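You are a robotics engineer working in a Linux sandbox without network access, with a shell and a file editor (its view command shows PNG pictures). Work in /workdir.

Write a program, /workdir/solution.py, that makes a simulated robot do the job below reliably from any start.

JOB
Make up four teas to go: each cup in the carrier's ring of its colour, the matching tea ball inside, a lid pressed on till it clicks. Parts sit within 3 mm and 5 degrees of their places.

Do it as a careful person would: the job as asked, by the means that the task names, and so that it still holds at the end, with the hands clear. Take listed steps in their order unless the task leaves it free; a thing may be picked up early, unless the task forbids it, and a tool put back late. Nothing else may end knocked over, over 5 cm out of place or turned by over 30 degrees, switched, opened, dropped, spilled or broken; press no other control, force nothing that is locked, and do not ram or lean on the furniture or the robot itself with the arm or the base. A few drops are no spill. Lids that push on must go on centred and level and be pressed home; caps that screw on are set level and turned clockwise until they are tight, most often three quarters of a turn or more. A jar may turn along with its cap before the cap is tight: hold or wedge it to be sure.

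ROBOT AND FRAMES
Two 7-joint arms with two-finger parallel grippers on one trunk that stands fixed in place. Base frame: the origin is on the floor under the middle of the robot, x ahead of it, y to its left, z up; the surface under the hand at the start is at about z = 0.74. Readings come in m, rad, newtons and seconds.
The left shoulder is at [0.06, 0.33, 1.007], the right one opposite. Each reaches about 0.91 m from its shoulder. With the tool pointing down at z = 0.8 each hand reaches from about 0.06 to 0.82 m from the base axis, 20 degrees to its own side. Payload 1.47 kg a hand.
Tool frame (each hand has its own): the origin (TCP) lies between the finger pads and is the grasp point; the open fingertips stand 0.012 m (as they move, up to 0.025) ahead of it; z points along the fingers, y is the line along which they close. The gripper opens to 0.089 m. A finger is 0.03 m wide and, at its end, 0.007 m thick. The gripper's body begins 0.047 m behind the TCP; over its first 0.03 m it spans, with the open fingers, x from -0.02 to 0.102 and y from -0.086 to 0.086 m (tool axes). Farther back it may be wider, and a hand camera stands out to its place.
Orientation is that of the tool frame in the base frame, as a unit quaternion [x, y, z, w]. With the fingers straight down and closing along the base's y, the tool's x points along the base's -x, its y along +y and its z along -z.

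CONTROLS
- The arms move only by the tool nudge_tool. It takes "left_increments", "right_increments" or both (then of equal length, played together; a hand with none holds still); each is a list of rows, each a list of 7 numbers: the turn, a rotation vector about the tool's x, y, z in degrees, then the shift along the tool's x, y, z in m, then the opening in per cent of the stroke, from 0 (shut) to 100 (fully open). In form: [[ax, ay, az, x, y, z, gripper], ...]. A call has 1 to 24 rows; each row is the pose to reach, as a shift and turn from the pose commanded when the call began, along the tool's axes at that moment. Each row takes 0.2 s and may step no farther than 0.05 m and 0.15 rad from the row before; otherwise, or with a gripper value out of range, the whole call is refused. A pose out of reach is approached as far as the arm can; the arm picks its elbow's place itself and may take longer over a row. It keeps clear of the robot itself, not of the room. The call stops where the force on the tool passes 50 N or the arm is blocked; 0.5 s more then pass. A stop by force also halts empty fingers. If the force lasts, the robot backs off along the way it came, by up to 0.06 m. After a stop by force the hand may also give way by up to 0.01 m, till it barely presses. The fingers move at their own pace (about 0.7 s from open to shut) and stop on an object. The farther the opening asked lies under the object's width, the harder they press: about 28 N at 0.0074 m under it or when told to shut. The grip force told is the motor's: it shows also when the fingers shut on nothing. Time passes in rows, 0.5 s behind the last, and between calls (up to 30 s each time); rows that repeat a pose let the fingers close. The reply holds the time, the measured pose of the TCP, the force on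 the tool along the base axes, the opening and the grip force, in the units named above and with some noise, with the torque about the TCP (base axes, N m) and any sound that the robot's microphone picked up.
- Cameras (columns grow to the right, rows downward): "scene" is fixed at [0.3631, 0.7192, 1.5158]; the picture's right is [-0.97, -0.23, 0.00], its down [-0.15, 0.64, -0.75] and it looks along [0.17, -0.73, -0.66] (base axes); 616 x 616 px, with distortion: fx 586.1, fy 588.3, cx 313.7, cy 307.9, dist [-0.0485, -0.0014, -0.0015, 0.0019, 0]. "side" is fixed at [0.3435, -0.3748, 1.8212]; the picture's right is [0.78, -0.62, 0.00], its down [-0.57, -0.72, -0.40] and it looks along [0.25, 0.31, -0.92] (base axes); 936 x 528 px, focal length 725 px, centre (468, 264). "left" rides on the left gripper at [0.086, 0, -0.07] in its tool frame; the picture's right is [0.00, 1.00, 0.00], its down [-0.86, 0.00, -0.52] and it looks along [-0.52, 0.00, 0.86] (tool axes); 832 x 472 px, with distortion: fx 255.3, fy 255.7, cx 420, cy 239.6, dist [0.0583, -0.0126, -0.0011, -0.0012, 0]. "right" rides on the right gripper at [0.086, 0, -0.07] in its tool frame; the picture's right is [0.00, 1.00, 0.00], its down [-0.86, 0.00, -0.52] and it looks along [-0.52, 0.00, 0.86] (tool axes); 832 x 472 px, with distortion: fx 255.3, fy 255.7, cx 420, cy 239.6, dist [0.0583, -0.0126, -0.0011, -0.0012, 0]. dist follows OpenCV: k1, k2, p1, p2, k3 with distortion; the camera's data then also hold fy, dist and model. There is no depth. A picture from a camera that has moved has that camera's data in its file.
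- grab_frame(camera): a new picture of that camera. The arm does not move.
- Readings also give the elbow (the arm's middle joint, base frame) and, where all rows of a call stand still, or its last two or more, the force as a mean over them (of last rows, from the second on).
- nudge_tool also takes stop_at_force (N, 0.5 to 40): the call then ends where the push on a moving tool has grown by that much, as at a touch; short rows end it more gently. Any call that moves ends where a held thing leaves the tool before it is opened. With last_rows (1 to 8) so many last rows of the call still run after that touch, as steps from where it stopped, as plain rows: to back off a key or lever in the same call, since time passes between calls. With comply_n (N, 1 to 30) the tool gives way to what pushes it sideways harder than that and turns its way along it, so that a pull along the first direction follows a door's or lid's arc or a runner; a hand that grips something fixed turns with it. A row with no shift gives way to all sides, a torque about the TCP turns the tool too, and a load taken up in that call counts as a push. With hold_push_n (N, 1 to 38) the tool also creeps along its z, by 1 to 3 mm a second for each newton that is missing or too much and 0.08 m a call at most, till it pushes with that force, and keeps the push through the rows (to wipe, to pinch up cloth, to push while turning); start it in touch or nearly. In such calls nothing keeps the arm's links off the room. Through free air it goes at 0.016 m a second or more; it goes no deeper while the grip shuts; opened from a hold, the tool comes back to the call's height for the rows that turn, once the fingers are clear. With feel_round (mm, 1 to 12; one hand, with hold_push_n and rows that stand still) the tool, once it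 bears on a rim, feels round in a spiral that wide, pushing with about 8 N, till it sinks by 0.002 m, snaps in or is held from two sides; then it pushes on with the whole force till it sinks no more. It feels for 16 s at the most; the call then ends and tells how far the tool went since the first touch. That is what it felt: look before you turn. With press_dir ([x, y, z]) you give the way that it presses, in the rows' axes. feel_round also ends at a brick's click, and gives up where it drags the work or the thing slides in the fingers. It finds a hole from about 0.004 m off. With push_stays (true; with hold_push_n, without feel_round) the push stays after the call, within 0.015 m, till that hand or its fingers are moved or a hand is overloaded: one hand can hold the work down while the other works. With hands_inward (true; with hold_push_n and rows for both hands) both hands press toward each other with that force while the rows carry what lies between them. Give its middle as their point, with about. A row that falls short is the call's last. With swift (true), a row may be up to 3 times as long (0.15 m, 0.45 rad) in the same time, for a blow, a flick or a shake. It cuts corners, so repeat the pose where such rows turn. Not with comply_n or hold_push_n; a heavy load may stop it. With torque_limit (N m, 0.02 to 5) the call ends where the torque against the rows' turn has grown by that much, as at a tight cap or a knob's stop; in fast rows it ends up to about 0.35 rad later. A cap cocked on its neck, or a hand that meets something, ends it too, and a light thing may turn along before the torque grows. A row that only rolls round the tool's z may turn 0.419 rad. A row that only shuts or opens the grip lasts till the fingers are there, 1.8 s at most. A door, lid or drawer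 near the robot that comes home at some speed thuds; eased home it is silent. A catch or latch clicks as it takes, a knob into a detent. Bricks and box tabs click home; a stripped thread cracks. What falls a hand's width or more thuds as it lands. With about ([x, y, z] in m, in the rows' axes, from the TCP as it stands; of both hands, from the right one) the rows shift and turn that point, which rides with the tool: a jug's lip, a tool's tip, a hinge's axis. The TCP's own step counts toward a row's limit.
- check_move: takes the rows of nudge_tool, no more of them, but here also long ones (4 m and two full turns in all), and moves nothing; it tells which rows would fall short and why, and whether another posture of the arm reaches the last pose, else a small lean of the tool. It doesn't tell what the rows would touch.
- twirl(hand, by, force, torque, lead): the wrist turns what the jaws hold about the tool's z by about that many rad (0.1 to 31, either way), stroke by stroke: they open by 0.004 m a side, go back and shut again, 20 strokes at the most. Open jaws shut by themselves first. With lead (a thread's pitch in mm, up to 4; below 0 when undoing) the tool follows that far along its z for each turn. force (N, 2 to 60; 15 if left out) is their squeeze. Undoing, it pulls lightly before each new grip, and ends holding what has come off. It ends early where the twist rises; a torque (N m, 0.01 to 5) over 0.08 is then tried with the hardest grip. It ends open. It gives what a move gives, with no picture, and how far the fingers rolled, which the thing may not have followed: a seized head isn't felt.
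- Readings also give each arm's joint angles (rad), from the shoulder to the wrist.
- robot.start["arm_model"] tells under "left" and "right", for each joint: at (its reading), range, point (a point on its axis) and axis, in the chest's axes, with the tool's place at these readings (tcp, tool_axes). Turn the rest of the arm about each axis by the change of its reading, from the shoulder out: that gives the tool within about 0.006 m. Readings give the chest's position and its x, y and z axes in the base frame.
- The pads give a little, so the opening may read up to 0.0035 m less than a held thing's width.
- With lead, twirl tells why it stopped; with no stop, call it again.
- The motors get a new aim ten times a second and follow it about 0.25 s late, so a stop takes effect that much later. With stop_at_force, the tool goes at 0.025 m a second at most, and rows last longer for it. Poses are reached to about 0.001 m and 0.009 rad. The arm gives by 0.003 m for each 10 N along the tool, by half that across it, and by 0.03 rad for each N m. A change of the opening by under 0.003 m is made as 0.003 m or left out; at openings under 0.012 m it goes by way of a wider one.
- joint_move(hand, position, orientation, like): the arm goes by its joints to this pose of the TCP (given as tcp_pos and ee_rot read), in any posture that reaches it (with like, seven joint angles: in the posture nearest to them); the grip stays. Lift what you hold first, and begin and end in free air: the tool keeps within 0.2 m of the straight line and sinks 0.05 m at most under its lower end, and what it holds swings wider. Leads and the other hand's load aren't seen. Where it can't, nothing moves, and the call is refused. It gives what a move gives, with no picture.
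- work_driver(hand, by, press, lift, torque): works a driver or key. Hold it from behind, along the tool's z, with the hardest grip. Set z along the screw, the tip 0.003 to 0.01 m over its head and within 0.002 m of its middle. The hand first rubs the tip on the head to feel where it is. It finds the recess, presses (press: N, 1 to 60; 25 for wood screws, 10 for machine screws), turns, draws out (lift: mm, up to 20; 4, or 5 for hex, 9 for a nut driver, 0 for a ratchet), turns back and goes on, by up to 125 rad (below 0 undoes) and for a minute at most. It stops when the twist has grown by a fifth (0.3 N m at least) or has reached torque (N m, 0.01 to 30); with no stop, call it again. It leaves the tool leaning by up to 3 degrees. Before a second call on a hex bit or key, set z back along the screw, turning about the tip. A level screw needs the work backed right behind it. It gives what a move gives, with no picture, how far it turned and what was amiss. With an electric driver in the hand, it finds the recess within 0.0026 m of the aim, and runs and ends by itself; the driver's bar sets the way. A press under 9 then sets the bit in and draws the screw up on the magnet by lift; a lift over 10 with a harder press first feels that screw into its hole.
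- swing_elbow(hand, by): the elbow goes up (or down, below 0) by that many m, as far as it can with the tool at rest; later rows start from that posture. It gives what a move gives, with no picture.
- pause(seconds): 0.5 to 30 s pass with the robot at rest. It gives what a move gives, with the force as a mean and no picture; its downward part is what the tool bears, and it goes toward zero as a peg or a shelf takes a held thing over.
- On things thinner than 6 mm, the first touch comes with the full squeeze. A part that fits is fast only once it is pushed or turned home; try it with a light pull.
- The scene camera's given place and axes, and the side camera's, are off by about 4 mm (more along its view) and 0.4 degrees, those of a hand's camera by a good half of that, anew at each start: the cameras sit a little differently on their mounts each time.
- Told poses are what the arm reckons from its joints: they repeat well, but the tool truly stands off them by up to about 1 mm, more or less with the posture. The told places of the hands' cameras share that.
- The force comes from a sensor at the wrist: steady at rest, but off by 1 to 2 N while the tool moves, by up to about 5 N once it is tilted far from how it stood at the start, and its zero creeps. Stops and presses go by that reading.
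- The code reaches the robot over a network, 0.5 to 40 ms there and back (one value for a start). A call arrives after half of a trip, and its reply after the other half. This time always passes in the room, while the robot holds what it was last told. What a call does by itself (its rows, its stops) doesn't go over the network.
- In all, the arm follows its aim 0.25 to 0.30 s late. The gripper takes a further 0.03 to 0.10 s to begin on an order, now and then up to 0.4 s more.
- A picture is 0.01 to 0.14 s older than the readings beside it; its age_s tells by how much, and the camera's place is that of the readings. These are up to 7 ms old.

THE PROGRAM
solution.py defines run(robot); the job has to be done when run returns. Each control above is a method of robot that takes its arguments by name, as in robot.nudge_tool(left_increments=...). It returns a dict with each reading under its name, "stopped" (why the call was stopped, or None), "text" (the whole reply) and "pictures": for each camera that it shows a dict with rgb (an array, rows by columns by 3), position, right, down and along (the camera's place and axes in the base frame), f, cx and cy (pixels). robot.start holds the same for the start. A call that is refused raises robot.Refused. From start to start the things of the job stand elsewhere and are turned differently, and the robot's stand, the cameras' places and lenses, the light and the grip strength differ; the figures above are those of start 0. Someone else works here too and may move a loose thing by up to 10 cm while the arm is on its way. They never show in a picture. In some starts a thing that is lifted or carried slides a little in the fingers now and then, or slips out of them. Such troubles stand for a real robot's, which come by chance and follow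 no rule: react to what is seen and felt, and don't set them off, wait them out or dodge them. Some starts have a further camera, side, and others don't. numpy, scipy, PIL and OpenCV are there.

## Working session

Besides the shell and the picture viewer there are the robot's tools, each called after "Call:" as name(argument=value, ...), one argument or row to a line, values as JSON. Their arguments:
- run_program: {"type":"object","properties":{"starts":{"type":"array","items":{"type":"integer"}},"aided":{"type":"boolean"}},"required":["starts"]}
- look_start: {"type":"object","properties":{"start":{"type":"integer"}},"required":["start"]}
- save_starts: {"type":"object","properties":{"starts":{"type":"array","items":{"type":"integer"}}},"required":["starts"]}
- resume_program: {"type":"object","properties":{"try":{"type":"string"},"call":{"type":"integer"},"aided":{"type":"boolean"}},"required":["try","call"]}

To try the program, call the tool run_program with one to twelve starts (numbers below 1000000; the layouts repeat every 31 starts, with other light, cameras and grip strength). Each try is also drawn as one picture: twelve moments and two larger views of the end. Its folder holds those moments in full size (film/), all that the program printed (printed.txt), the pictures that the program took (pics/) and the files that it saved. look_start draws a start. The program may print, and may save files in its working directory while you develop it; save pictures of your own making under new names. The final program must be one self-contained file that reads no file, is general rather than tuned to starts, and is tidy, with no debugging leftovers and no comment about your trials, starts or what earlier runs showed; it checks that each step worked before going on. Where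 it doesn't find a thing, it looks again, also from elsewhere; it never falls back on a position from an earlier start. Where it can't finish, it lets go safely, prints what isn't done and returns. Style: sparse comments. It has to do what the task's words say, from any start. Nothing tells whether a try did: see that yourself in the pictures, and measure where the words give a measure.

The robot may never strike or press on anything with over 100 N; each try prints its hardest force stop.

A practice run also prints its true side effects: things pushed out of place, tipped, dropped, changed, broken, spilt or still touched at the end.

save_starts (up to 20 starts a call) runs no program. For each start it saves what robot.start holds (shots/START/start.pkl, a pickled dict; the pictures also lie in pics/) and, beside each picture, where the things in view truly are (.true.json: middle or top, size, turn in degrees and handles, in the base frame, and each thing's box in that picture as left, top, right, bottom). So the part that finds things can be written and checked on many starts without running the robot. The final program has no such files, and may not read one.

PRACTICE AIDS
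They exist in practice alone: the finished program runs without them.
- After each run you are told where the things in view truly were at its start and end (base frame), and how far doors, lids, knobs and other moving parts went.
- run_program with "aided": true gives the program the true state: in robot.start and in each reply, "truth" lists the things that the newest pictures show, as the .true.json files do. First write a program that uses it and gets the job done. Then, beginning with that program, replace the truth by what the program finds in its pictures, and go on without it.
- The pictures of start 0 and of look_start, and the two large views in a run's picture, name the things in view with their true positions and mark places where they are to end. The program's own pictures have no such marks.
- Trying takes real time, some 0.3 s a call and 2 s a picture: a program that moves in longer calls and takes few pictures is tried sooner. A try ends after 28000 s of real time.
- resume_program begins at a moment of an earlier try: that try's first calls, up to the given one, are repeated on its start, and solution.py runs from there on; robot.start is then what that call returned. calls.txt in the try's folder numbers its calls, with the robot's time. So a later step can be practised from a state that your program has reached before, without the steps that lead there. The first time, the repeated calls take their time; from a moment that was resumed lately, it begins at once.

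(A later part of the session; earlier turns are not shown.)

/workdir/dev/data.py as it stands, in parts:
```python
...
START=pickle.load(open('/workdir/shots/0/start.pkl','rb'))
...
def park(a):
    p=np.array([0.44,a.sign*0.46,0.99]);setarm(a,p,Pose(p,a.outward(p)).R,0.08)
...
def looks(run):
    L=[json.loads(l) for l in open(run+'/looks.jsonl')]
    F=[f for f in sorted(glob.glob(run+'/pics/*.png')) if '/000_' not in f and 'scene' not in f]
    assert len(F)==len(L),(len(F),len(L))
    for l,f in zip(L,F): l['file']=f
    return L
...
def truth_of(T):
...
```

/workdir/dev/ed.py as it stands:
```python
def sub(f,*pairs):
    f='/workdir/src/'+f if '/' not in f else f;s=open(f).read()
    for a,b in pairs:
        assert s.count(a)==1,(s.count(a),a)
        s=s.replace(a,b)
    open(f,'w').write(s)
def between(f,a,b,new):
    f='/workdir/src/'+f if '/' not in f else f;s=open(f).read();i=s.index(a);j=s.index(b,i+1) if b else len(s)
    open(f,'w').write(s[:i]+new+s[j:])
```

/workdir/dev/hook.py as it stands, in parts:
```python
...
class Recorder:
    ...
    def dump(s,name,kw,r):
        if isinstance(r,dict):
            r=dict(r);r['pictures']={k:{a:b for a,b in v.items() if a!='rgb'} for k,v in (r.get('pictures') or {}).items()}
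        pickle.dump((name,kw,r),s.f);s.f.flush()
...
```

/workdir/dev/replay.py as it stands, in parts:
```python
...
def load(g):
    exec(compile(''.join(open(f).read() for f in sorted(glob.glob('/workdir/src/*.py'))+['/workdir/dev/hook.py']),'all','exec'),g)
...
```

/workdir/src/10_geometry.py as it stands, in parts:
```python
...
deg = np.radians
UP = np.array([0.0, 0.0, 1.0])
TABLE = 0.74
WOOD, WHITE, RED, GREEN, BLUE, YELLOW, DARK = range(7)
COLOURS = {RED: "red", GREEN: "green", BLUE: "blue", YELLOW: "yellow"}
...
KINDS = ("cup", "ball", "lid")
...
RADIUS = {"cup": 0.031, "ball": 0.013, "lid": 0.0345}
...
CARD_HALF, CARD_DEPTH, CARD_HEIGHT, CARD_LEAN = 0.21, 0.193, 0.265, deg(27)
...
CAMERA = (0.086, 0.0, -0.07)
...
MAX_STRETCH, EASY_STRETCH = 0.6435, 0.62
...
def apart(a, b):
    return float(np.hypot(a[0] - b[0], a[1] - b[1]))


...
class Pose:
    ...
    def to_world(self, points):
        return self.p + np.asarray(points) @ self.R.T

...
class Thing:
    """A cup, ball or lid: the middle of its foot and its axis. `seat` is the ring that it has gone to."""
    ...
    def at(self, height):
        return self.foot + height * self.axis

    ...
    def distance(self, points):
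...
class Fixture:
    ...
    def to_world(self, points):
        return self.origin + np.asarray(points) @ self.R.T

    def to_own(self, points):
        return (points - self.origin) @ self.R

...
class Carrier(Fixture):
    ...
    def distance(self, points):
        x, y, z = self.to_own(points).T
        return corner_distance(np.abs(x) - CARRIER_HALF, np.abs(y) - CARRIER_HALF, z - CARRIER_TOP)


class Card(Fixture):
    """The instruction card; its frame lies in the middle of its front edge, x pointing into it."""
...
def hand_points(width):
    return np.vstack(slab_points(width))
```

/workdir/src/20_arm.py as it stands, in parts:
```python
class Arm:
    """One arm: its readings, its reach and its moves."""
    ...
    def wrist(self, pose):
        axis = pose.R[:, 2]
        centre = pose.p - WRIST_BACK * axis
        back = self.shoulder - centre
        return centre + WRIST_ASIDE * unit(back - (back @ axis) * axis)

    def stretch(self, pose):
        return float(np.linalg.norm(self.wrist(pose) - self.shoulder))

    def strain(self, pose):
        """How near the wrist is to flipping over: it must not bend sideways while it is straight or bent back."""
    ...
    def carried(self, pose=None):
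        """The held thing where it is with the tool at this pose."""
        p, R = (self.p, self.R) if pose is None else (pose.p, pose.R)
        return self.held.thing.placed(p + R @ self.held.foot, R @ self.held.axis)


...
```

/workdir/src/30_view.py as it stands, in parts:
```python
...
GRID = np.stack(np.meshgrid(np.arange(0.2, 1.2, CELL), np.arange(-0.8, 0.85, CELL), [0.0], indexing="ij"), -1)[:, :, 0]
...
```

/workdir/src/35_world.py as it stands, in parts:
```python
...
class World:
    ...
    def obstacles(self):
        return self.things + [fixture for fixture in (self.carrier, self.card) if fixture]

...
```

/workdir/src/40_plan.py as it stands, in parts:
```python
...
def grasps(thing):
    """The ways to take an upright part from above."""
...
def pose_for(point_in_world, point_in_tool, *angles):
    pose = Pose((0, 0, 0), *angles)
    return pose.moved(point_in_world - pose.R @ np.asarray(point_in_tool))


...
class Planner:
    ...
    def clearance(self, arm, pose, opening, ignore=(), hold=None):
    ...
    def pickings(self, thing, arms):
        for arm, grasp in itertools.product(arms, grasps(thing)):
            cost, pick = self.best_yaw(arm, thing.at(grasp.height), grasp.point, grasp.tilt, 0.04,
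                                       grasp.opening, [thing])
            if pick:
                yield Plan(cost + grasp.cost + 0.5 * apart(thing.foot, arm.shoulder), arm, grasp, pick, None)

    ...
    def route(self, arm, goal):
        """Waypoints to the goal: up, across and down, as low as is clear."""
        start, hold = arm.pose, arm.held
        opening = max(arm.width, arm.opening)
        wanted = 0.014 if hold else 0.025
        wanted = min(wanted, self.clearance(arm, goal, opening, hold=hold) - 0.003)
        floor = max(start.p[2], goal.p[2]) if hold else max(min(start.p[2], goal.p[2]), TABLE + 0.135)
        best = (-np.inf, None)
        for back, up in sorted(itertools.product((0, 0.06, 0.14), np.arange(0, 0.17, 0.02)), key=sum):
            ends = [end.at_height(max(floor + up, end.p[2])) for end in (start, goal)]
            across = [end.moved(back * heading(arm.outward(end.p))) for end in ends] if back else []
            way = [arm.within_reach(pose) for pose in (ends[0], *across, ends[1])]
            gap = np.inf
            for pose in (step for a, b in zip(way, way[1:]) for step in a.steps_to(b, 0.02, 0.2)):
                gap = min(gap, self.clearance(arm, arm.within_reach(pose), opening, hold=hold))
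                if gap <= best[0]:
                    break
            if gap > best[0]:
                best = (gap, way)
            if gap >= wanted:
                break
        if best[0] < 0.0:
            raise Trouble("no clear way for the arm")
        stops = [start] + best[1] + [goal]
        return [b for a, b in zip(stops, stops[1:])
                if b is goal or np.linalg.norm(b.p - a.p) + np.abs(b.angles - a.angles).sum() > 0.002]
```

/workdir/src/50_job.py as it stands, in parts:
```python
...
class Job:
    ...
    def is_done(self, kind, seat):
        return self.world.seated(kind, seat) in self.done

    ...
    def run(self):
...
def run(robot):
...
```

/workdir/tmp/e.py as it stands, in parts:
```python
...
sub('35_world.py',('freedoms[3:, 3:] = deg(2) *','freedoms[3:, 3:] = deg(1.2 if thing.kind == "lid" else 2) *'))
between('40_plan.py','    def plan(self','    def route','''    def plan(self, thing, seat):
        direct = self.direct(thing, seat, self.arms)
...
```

```bash
cd /workdir && sed -n 30,60p dev/data.py; cat > /tmp/dist.py <<'E'
import json,glob,numpy as np,itertools
allp=[]
for s in range(20):
    T={}
    for f in glob.glob(f'/workdir/shots/{s}/pics/*.true.json'):
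        for t in json.load(open(f))['things']: T[(t['name'],tuple(np.round(t['centre'][:2],2)))]=t
    T=list(T.values())
    car=[t for t in T if 'carrier' in t['name']];card=[t for t in T if 'card' in t['name'] or 'instr' in t['name']]
    parts=[t for t in T if t not in car+card]
    P=np.array([t['centre'][:2] for t in parts]);allp.append(P)
    d=min(np.linalg.norm(a-b) for a,b in itertools.combinations(P,2))
    print(s,len(parts),'car',car and (car[0]['centre'][:2],car[0]['yaw']),'card',card and (card[0]['centre'],card[0]['yaw'],card[0]['size']),'x',P[:,0].min(),P[:,0].max(),'y',P[:,1].min(),P[:,1].max(),'mind %.3f'%d, 'rmax %.3f'%max(min(np.hypot(p[0]-.06,p[1]-.33),np.hypot(p[0]-.06,p[1]+.33)) for p in P))
E
python /tmp/dist.py
```

```text
    for t in T:
        n=t['name'].split();c=np.array(t['centre'])
        if 'carrier' in n: car=Carrier(c[0],c[1],deg(t['yaw']+90),{RED:(1,1),YELLOW:(1,-1),GREEN:(-1,1),BLUE:(-1,-1)})
        elif 'leaflet' in n: card=Card(c[0]-0.0965,c[1],deg(t['yaw']+90))
        elif n[-1] in HEIGHT:
            x=Thing(n[-1],NAME.get(n[0],WHITE),c-UP*HEIGHT[n[-1]]/2);x.tilt=t['tilt']
            if t['tilt']==0:x.foot[2]=t['foot_top_z'][0]
            things.append(x)
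    return things,car,card
PAL=np.array([(90,60,30),(255,255,255),(255,0,0),(0,200,0),(0,80,255),(255,230,0),(0,0,0)],np.uint8)
def draw(v,outs,im=None,col=(255,0,255),k=1):
    if im is None: im=cv2.resize(v.image.astype(np.uint8),None,fx=k,fy=k,interpolation=cv2.INTER_CUBIC)
    for o in outs: cv2.polylines(im,[(((o.corners+.5)*k-.5)*16).astype(np.int32)],True,col,1,cv2.LINE_AA,4)
    return im
def sheet(ims,cols,path):
    H=max(i.shape[0] for i in ims);W=max(i.shape[1] for i in ims)
    S=np.zeros((H*((len(ims)+cols-1)//cols),W*cols,3),np.uint8)
    for k,i in enumerate(ims):S[k//cols*H:k//cols*H+i.shape[0],k%cols*W:k%cols*W+i.shape[1]]=i
    Image.fromarray(S).save(path)
0 12 car ([0.655, -0.05], -90.0) card [] x 0.355 0.833 y -0.438 0.338 mind 0.089 rmax 0.807
1 12 car ([0.655, 0.0], -90.0) card [] x 0.406 0.822 y -0.431 0.271 mind 0.100 rmax 0.798
2 12 car ([0.655, 0.15], -90.0) card [] x 0.386 0.872 y -0.282 0.604 mind 0.064 rmax 0.823
3 13 car ([0.605, 0.0], -90.0) card [] x 0.359 0.903 y -0.39 0.393 mind 0.063 rmax 0.856
4 12 car ([0.605, 0.15], -90.0) card [] x 0.295 0.764 y -0.147 0.562 mind 0.108 rmax 0.775
5 12 car ([0.605, 0.0], -90.0) card [] x 0.372 0.744 y -0.463 0.455 mind 0.050 rmax 0.707
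6 12 car ([0.705, 0.05], -90.0) card [] x 0.529 0.884 y -0.356 0.508 mind 0.047 rmax 0.827
7 12 car ([0.605, 0.1], -90.0) card [] x 0.395 0.757 y -0.342 0.447 mind 0.088 rmax 0.697
8 12 car ([0.605, 0.0], -90.0) card [] x 0.402 0.789 y -0.376 0.448 mind 0.080 rmax 0.730
9 12 car ([0.605, 0.05], -90.0) card [] x 0.343 0.732 y -0.308 0.463 mind 0.083 rmax 0.706
10 12 car ([0.605, 0.05], -90.0) card [] x 0.317 0.865 y -0.369 0.392 mind 0.103 rmax 0.806
11 12 car ([0.705, 0.05], -90.0) card [] x 0.42 0.845 y -0.42 0.454 mind 0.074 rmax 0.789
12 12 car ([0.605, 0.0], -90.0) card [] x 0.343 0.814 y -0.427 0.367 mind 0.121 rmax 0.760
13 12 car ([0.605, 0.1], -90.0) card [] x 0.332 0.857 y -0.235 0.479 mind 0.089 rmax 0.798
14 12 car ([0.605, 0.05], -90.0) card [] x 0.383 0.752 y -0.417 0.505 mind 0.070 rmax 0.692
15 12 car ([0.605, -0.05], -90.0) card [] x 0.367 0.76 y -0.454 0.253 mind 0.079 rmax 0.757
16 12 car ([0.655, 0.0], -90.0) card [] x 0.382 0.932 y -0.375 0.41 mind 0.065 rmax 0.875
17 12 car ([0.605, -0.05], -90.0) card [] x 0.384 0.859 y -0.389 0.269 mind 0.123 rmax 0.801
18 12 car ([0.605, 0.05], -90.0) card [] x 0.408 0.729 y -0.361 0.387 mind 0.091 rmax 0.674
19 12 car ([0.605, 0.0], -90.0) card [] x 0.346 0.758 y -0.341 0.427 mind 0.095 rmax 0.732
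```

```bash
cd /workdir && cat > /tmp/dist.py <<'E'
import sys;sys.path.insert(0,'/workdir/dev')
from data import *
import pickle
LAY=[]
for s in range(20):
    T={}
    for f in glob.glob(f'/workdir/shots/{s}/pics/*.true.json'):
        for t in json.load(open(f))['things']: T[(t['name'],tuple(np.round(t['centre'][:2],2)))]=t
    T=list(T.values());LAY.append(T)
    th,car,card=truth_of(T)
    gc=[round(float(car.distance((t.foot+.01*UP)[None])[0]-RADIUS[t.kind]),3) for t in th]
    gk=[round(float(card.distance((t.foot+.001*UP)[None])[0]-RADIUS[t.kind]),3) for t in th] if card else [9]
    gg=min(apart(a.foot,b.foot)-RADIUS[a.kind]-RADIUS[b.kind] for a,b in itertools.combinations(th,2))
    print(s,car.origin[:2],card and (card.origin[:2].round(3),round(np.degrees(card.yaw))),'gap car',sorted(gc)[:2],'card',sorted(gk)[:2],'things %.3f'%gg, 'far from carrier %.2f'%max(apart(t.foot,car.origin) for t in th))
pickle.dump(LAY,open('/workdir/dev/layouts.pkl','wb'))
E
python /tmp/dist.py
```

```text
0 [ 0.655 -0.05 ] None gap car [0.033, 0.052] card [9] things 0.051 far from carrier 0.42
1 [0.655 0.   ] None gap car [0.038, 0.04] card [9] things 0.035 far from carrier 0.43
2 [0.655 0.15 ] None gap car [0.029, 0.077] card [9] things 0.038 far from carrier 0.47
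3 [0.605 0.   ] (array([0.752, 0.075]), 4) gap car [0.041, 0.11] card [0.044, 0.097] things 0.037 far from carrier 0.42
4 [0.605 0.15 ] None gap car [0.03, 0.043] card [9] things 0.060 far from carrier 0.42
5 [0.605 0.   ] None gap car [0.042, 0.043] card [9] things 0.024 far from carrier 0.47
6 [0.705 0.05 ] None gap car [0.03, 0.056] card [9] things 0.021 far from carrier 0.46
7 [0.605 0.1  ] None gap car [0.04, 0.054] card [9] things 0.041 far from carrier 0.47
8 [0.605 0.   ] None gap car [0.043, 0.045] card [9] things 0.036 far from carrier 0.47
9 [0.605 0.05 ] None gap car [0.042, 0.045] card [9] things 0.039 far from carrier 0.41
10 [0.605 0.05 ] None gap car [0.056, 0.057] card [9] things 0.037 far from carrier 0.44
11 [0.705 0.05 ] None gap car [0.057, 0.072] card [9] things 0.030 far from carrier 0.49
12 [0.605 0.   ] None gap car [0.042, 0.057] card [9] things 0.059 far from carrier 0.45
13 [0.605 0.1  ] None gap car [0.031, 0.049] card [9] things 0.045 far from carrier 0.41
14 [0.605 0.05 ] None gap car [0.027, 0.051] card [9] things 0.042 far from carrier 0.47
15 [ 0.605 -0.05 ] None gap car [0.03, 0.034] card [9] things 0.035 far from carrier 0.44
16 [0.655 0.   ] None gap car [0.024, 0.051] card [9] things 0.039 far from carrier 0.42
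17 [ 0.605 -0.05 ] None gap car [0.025, 0.036] card [9] things 0.058 far from carrier 0.41
18 [0.605 0.05 ] None gap car [0.03, 0.05] card [9] things 0.051 far from carrier 0.41
19 [0.605 0.   ] None gap car [0.041, 0.048] card [9] things 0.051 far from carrier 0.43
```

```bash
cd /workdir && python - <<'E'
import pickle,numpy as np
L=pickle.load(open('dev/layouts.pkl','rb'))
for s,T in enumerate(L):
    print(s,[(t['name'],t['centre'],t['yaw'],t['size']) for t in T if t['name'].split()[-1] not in('cup','ball','lid','carrier')])
E
grep -h SURVEY runs/01[79]_*/log.txt | sed 's/.*\] \[/[/' 
```

```text
0 []
1 []
2 []
3 [('leaflet', [0.849, 0.075, 0.873], -86.0, [0.42, 0.193, 0.265])]
4 []
5 []
6 []
7 []
8 []
9 []
10 []
11 []
12 []
13 []
14 []
15 []
16 []
17 []
18 []
19 []
[ 0.893 -0.068  0.   ]
[ 0.842 -0.029  0.   ]
[0.938 0.067 0.   ]
[0.794 0.109 0.   ]
[0.809 0.043 0.   ]
[0.827 0.148 0.   ]
[0.905 0.058 0.   ]
[0.89  0.037 0.   ]
[0.755 0.073 0.   ]
[0.845 0.049 0.   ]
[0.941 0.064 0.   ]
[ 0.836 -0.086  0.   ]
[ 0.872 -0.065  0.   ]
[ 0.839 -0.026  0.   ]
[0.8   0.013 0.   ]
[0.818 0.022 0.   ]
```

```bash
cd /workdir && python - <<'E'
import sys;sys.path.insert(0,'dev')
from ed import *
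sub('40_plan.py',("opening = max(arm.width, arm.opening)\n        wanted","opening = arm.width if hold else arm.opening\n        wanted"))
E
cat > dev/fuzz.py <<'E'
"""kinematic dry run of the planner on random layouts: python dev/fuzz.py from to"""
import sys;sys.path.insert(0,'/workdir/dev')
from data import *
import time,io,contextlib
def layout(seed):
    r=np.random.default_rng(seed)
    car=Carrier(r.choice([.605,.605,.605,.655,.705]),r.choice([-.05,0,0,.05,.05,.1,.15]),0,{RED:(1,1),YELLOW:(1,-1),GREEN:(-1,1),BLUE:(-1,-1)})
    card=Card(car.origin[0]+r.uniform(.15,.26),car.origin[1]+r.uniform(-.08,.08),deg(r.uniform(-7,7)))
    th=[]
    for kind in KINDS:
        for c in COLOURS:
            while True:
                p=car.origin+r.uniform(-.5,.5,3)*[1,1,0]+TABLE*UP
                if apart(p,car.origin)>.49 or p[0]<.29 or min(np.hypot(p[0]-.06,abs(p[1])-.33),9)>.88: continue
                q=(p+.002*UP)[None];R=RADIUS[kind]
                own=card.to_own(p)
                if car.distance(q)[0]-R<.022 or card.distance(q)[0]-R<.03 or (own[0]>0 and abs(own[1])<CARD_HALF+.03): continue
                if any(apart(p,t.foot)-R-RADIUS[t.kind]<.02 for t in th): continue
                th.append(Thing(kind,WHITE if kind=='lid' else c,p));break
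    return th,car,card
class V:
    def __init__(s,job,arm): s.found=set(job.world.obstacles());s.origin=arm.pose.to_world(CAMERA)
def setpose(a,p): a.pose=p;a.p=p.p;a.R=p.R
class Rob:
    start=START
    class Refused(Exception):pass
    def pause(s,**k):pass
def dry(seed,lay=None):
    job=Job(Rob());W=job.world;W.things,W.carrier,W.card=lay or layout(seed);W.bare[:]=(GRID[...,0]>.3)&(GRID[...,0]<1)&(abs(GRID[...,1])<.65);W.looks[:]=3
    rep={'gap':1,'where':None,'strain':0,'steps':[]}
    def follow(arm,poses,**o):
        for p in poses:
            if arm.stretch(p)>MAX_STRETCH+.003: rep['steps'].append('overreach '+sys._getframe(2).f_code.co_name)
            setpose(arm,p);arm.width=arm.held.width if arm.held else arm.opening
            rep['strain']=max(rep['strain'],arm.strain(p))
            gap=W.card.distance(p.to_world(hand_points(round(arm.width,3)))).min()
            if gap<rep['gap']: rep['gap']=gap;rep['where']=sys._getframe(2).f_code.co_name+' '+sys._getframe(3).f_code.co_name
        if arm.held:
            c=arm.carried();arm.held.thing.foot=c.foot;arm.held.thing.axis=c.axis
    def stand(arm,rows,**o): arm.heard.append('snap')
    Arm.follow=follow;Arm.stand=stand;Arm.raise_elbow=lambda a:None;Arm.gripping=property(lambda a:True);Arm.twisted=property(lambda a:False)
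    job.look=lambda arm,survey=False:V(job,arm)
    job.survey=lambda:[job.park(a) for a in job.arms]
    job.search=lambda found,*a,**k:found()
    for a in job.arms: a.stopped=None
    out=io.StringIO()
    with contextlib.redirect_stdout(out):
        try: job.run()
        except Trouble as t: print('gave up',t)
    return job,rep,out.getvalue()
if __name__=='__main__':
    for seed in range(int(sys.argv[1]),int(sys.argv[2])):
        t0=time.time();job,rep,out=dry(seed);nd=[(k,s) for k in KINDS for s in COLOURS if not job.is_done(k,s)]
        print(seed,'OK' if not nd else 'FAIL',sum(job.attempts.values()),'gap %.3f'%rep['gap'],rep['where'] if rep['gap']<.004 else '','strain %.2f'%rep['strain'],set(rep['steps']) or '',dict(Counter(out.splitlines())) or '',[(str(t),t.foot[:2].round(3).tolist(),job.world.card.to_own(t.foot)[:2].round(3).tolist()) for t in job.world.things if not t.seat and (t.kind!='lid' or 'lid' in out)],'%.0fs'%(time.time()-t0),flush=True)
E
(python dev/fuzz.py 0 25 > /tmp/f1.txt 2>&1 &) ; python dev/fuzz.py 25 50 > /tmp/f2.txt 2>&1; sleep 20; cat /tmp/f1.txt /tmp/f2.txt | cut -c1-330
```

```text
0 OK 12 gap 0.087  strain 0.00   [] 2s
1 OK 12 gap 0.071  strain 0.00   [] 2s
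2 OK 12 gap 0.080  strain 0.00   [] 2s
3 OK 13 gap 0.011  strain 0.00   [] 5s
4 OK 13 gap 0.074  strain 0.00   [] 3s
5 OK 12 gap 0.087  strain 0.00   [] 2s
6 OK 13 gap 0.018  strain 0.00   [] 2s
7 OK 15 gap 0.062  strain 0.00   [] 6s
8 OK 12 gap 0.114  strain 0.00   [] 2s
9 OK 13 gap 0.019  strain 0.00   [] 3s
10 OK 13 gap 0.017  strain 0.05   [] 3s
11 OK 13 gap 0.032  strain 0.00   [] 2s
12 OK 12 gap 0.108  strain 0.00   [] 2s
13 OK 14 gap 0.051  strain 0.00   [] 3s
14 OK 13 gap 0.025  strain 0.00   [] 3s
15 OK 13 gap 0.125  strain 0.00   [] 4s
16 OK 13 gap 0.026  strain 0.00   [] 2s
17 OK 12 gap 0.043  strain 0.00   [] 2s
18 OK 12 gap 0.109  strain 0.00   [] 3s
19 OK 13 gap 0.022  strain 0.07   [] 2s
20 OK 14 gap 0.022  strain 0.00   [] 3s
21 OK 13 gap 0.041  strain 0.00   [] 2s
22 OK 14 gap 0.020  strain 0.00   [] 3s
23 OK 12 gap 0.052  strain 0.00   [] 2s
24 OK 14 gap 0.024  strain 0.00   [] 3s
25 OK 12 gap 0.021  strain 0.00   [] 2s
26 OK 14 gap 0.048  strain 0.00   [] 4s
27 OK 12 gap 0.064  strain 0.00   [] 2s
28 OK 13 gap 0.049  strain 0.00   [] 3s
29 OK 13 gap 0.107  strain 0.00   [] 3s
30 OK 12 gap 0.043  strain 0.00   [] 2s
31 OK 12 gap 0.046  strain 0.00   [] 2s
32 FAIL 17 gap 0.070  strain 0.00  {'blue ball: no way to take the blue ball': 7} [('blue ball', [0.869, 0.036], [-0.051, 0.053])] 3s
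33 OK 14 gap 0.033  strain 0.00   [] 3s
34 OK 12 gap 0.052  strain 0.00   [] 2s
35 OK 13 gap 0.028  strain 0.01   [] 3s
36 OK 13 gap 0.018  strain 0.00   [] 2s
37 OK 13 gap 0.027  strain 0.00   [] 2s
38 OK 12 gap 0.018  strain 0.00   [] 2s
39 OK 12 gap 0.067  strain 0.00   [] 3s
40 OK 12 gap 0.020  strain 0.00   [] 2s
41 OK 13 gap 0.106  strain 0.00   [] 3s
42 OK 12 gap 0.053  strain 0.00   [] 2s
43 OK 13 gap 0.028  strain 0.00   [] 2s
44 OK 13 gap 0.017  strain 0.00   [] 2s
45 OK 15 gap 0.078  strain 0.00   [] 6s
46 OK 12 gap 0.045  strain 0.00   [] 2s
47 OK 12 gap 0.031  strain 0.00   [] 2s
48 OK 12 gap 0.057  strain 0.00   [] 2s
49 OK 13 gap 0.028  strain 0.00   [] 2s
```

```bash
cd /workdir; (python dev/fuzz.py 50 200 > /tmp/f1.txt 2>&1 &) ; python dev/fuzz.py 200 350 > /tmp/f2.txt 2>&1; sleep 30; cat /tmp/f1.txt /tmp/f2.txt | wc -l;  cat /tmp/f1.txt /tmp/f2.txt | grep -v -E "OK 1[2-6] gap 0.(0[1-9]|1|00[5-9])[0-9]*  strain 0.0[0-9]   \[\]" | cut -c1-330
```

```text
300
83 OK 13 gap 0.005  strain 0.24   [] 2s
92 FAIL 18 gap 0.017  strain 0.00  {'blue lid: no way to take the lid': 7} [('lid', [0.938, -0.309], [0.188, -0.328])] 2s
127 FAIL 18 gap 0.012  strain 0.01  {'red ball: no way to take the red ball': 7} [('red ball', [0.929, -0.323], [0.126, -0.254])] 3s
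133 OK 14 gap 0.014  strain 0.18   [] 5s
140 OK 14 gap 0.034  strain 0.14   [] 3s
141 OK 14 gap 0.017  strain 0.14   [] 2s
147 OK 14 gap 0.006  strain 0.14   [] 4s
166 OK 17 gap 0.058  strain 0.01   [] 8s
183 FAIL 20 gap 0.057  strain 0.00  {'blue ball: no way to take the blue ball': 7} [('blue ball', [0.862, 0.098], [-0.084, -0.092])] 5s
226 FAIL 18 gap 0.028  strain 0.00  {'red ball: no way to take the red ball': 7} [('red ball', [0.847, 0.005], [-0.094, -0.109])] 5s
230 FAIL 18 gap 0.017  strain 0.00  {'yellow lid: no way to take the lid': 7} [('lid', [0.938, -0.333], [0.084, -0.362])] 2s
236 OK 15 gap 0.002 travel approach strain 0.18   [] 4s
255 OK 13 gap 0.020  strain 0.14   [] 2s
260 OK 17 gap 0.074  strain 0.00   [] 8s
319 OK 13 gap 0.092  strain 0.11   [] 5s
323 FAIL 38 gap 0.141  strain 0.06  {'red lid: no way to take the lid': 7, 'yellow lid: no way to take the lid': 7, 'green lid: no way to take the lid': 7, 'blue lid: no way to take the lid': 7} [('lid', [0.522, 0.447], [-0.402, 0.395]), ('lid', [0.606, -0.319], [-0.363, -0.374]), ('lid', [0.86, -0.07], [-0.096, -0.14]), ('lid',
```

```bash
cd /workdir && cat > /tmp/reach.py <<'E'
import sys;sys.path.insert(0,'/workdir/dev')
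from fuzz import *
job=Job(Rob());W=job.world;P=job.planner;arm=job.arms[0]
for kind in KINDS:
    for r in np.arange(.80,.95,.005):
        t=Thing(kind,RED,arm.shoulder*[1,1,0]+[r,0,TABLE]);W.things=[t]
        ps=list(P.pickings(t,[arm]))
        if not ps: print(kind,r);break
    for g in grasps(t):
        if g.tilt>deg(30):
            pose=pose_for(t.at(g.height),g.point,np.pi,g.tilt);pts=pose.to_world(hand_points(g.opening))
            print('  ',g.style,round(np.degrees(g.tilt)),'lowest %.4f'%(pts[:,2].min()-TABLE),'wrist z %.3f'%(arm.wrist(pose)[2]-TABLE),'stretch %.3f'%arm.stretch(pose), 'clear %.3f'%P.clearance(arm,pose,g.opening,[t]))
for seed in (32,127,183,226,323):
    th,car,card=layout(seed);print(seed,car.origin,card.origin.round(3))
E
python /tmp/reach.py
```

```text
cup 0.8950000000000001
   rim 37 lowest 0.0500 wrist z 0.223 stretch 0.686 clear 0.050
   rim 37 lowest 0.0580 wrist z 0.231 stretch 0.679 clear 0.050
   rim 44 lowest 0.0495 wrist z 0.196 stretch 0.671 clear 0.050
   rim 44 lowest 0.0567 wrist z 0.203 stretch 0.663 clear 0.050
   rim 50 lowest 0.0494 wrist z 0.172 stretch 0.662 clear 0.050
   rim 50 lowest 0.0558 wrist z 0.178 stretch 0.653 clear 0.050
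   rim 58 lowest 0.0496 wrist z 0.137 stretch 0.656 clear 0.050
   rim 58 lowest 0.0549 wrist z 0.143 stretch 0.647 clear 0.050
ball 0.8850000000000001
   body 32 lowest 0.0041 wrist z 0.201 stretch 0.690 clear 0.024
   body 39 lowest 0.0037 wrist z 0.176 stretch 0.671 clear 0.024
   body 45 lowest 0.0034 wrist z 0.152 stretch 0.659 clear 0.023
   body 51 lowest 0.0032 wrist z 0.126 stretch 0.651 clear 0.023
   body 58 lowest 0.0031 wrist z 0.095 stretch 0.646 clear 0.023
lid 0.8800000000000001
   boss 32 lowest 0.0141 wrist z 0.208 stretch 0.683 clear 0.034
   boss 40 lowest 0.0138 wrist z 0.179 stretch 0.661 clear 0.034
   boss 48 lowest 0.0134 wrist z 0.147 stretch 0.646 clear 0.033
32 [0.705 0.    0.   ] [ 0.918 -0.02   0.   ]
127 [ 0.605 -0.05   0.   ] [ 0.778 -0.082  0.   ]
183 [0.705 0.15  0.   ] [0.954 0.18  0.   ]
226 [0.705 0.05  0.   ] [0.932 0.122 0.   ]
323 [0.705 0.    0.   ] [0.947 0.076 0.   ]
```

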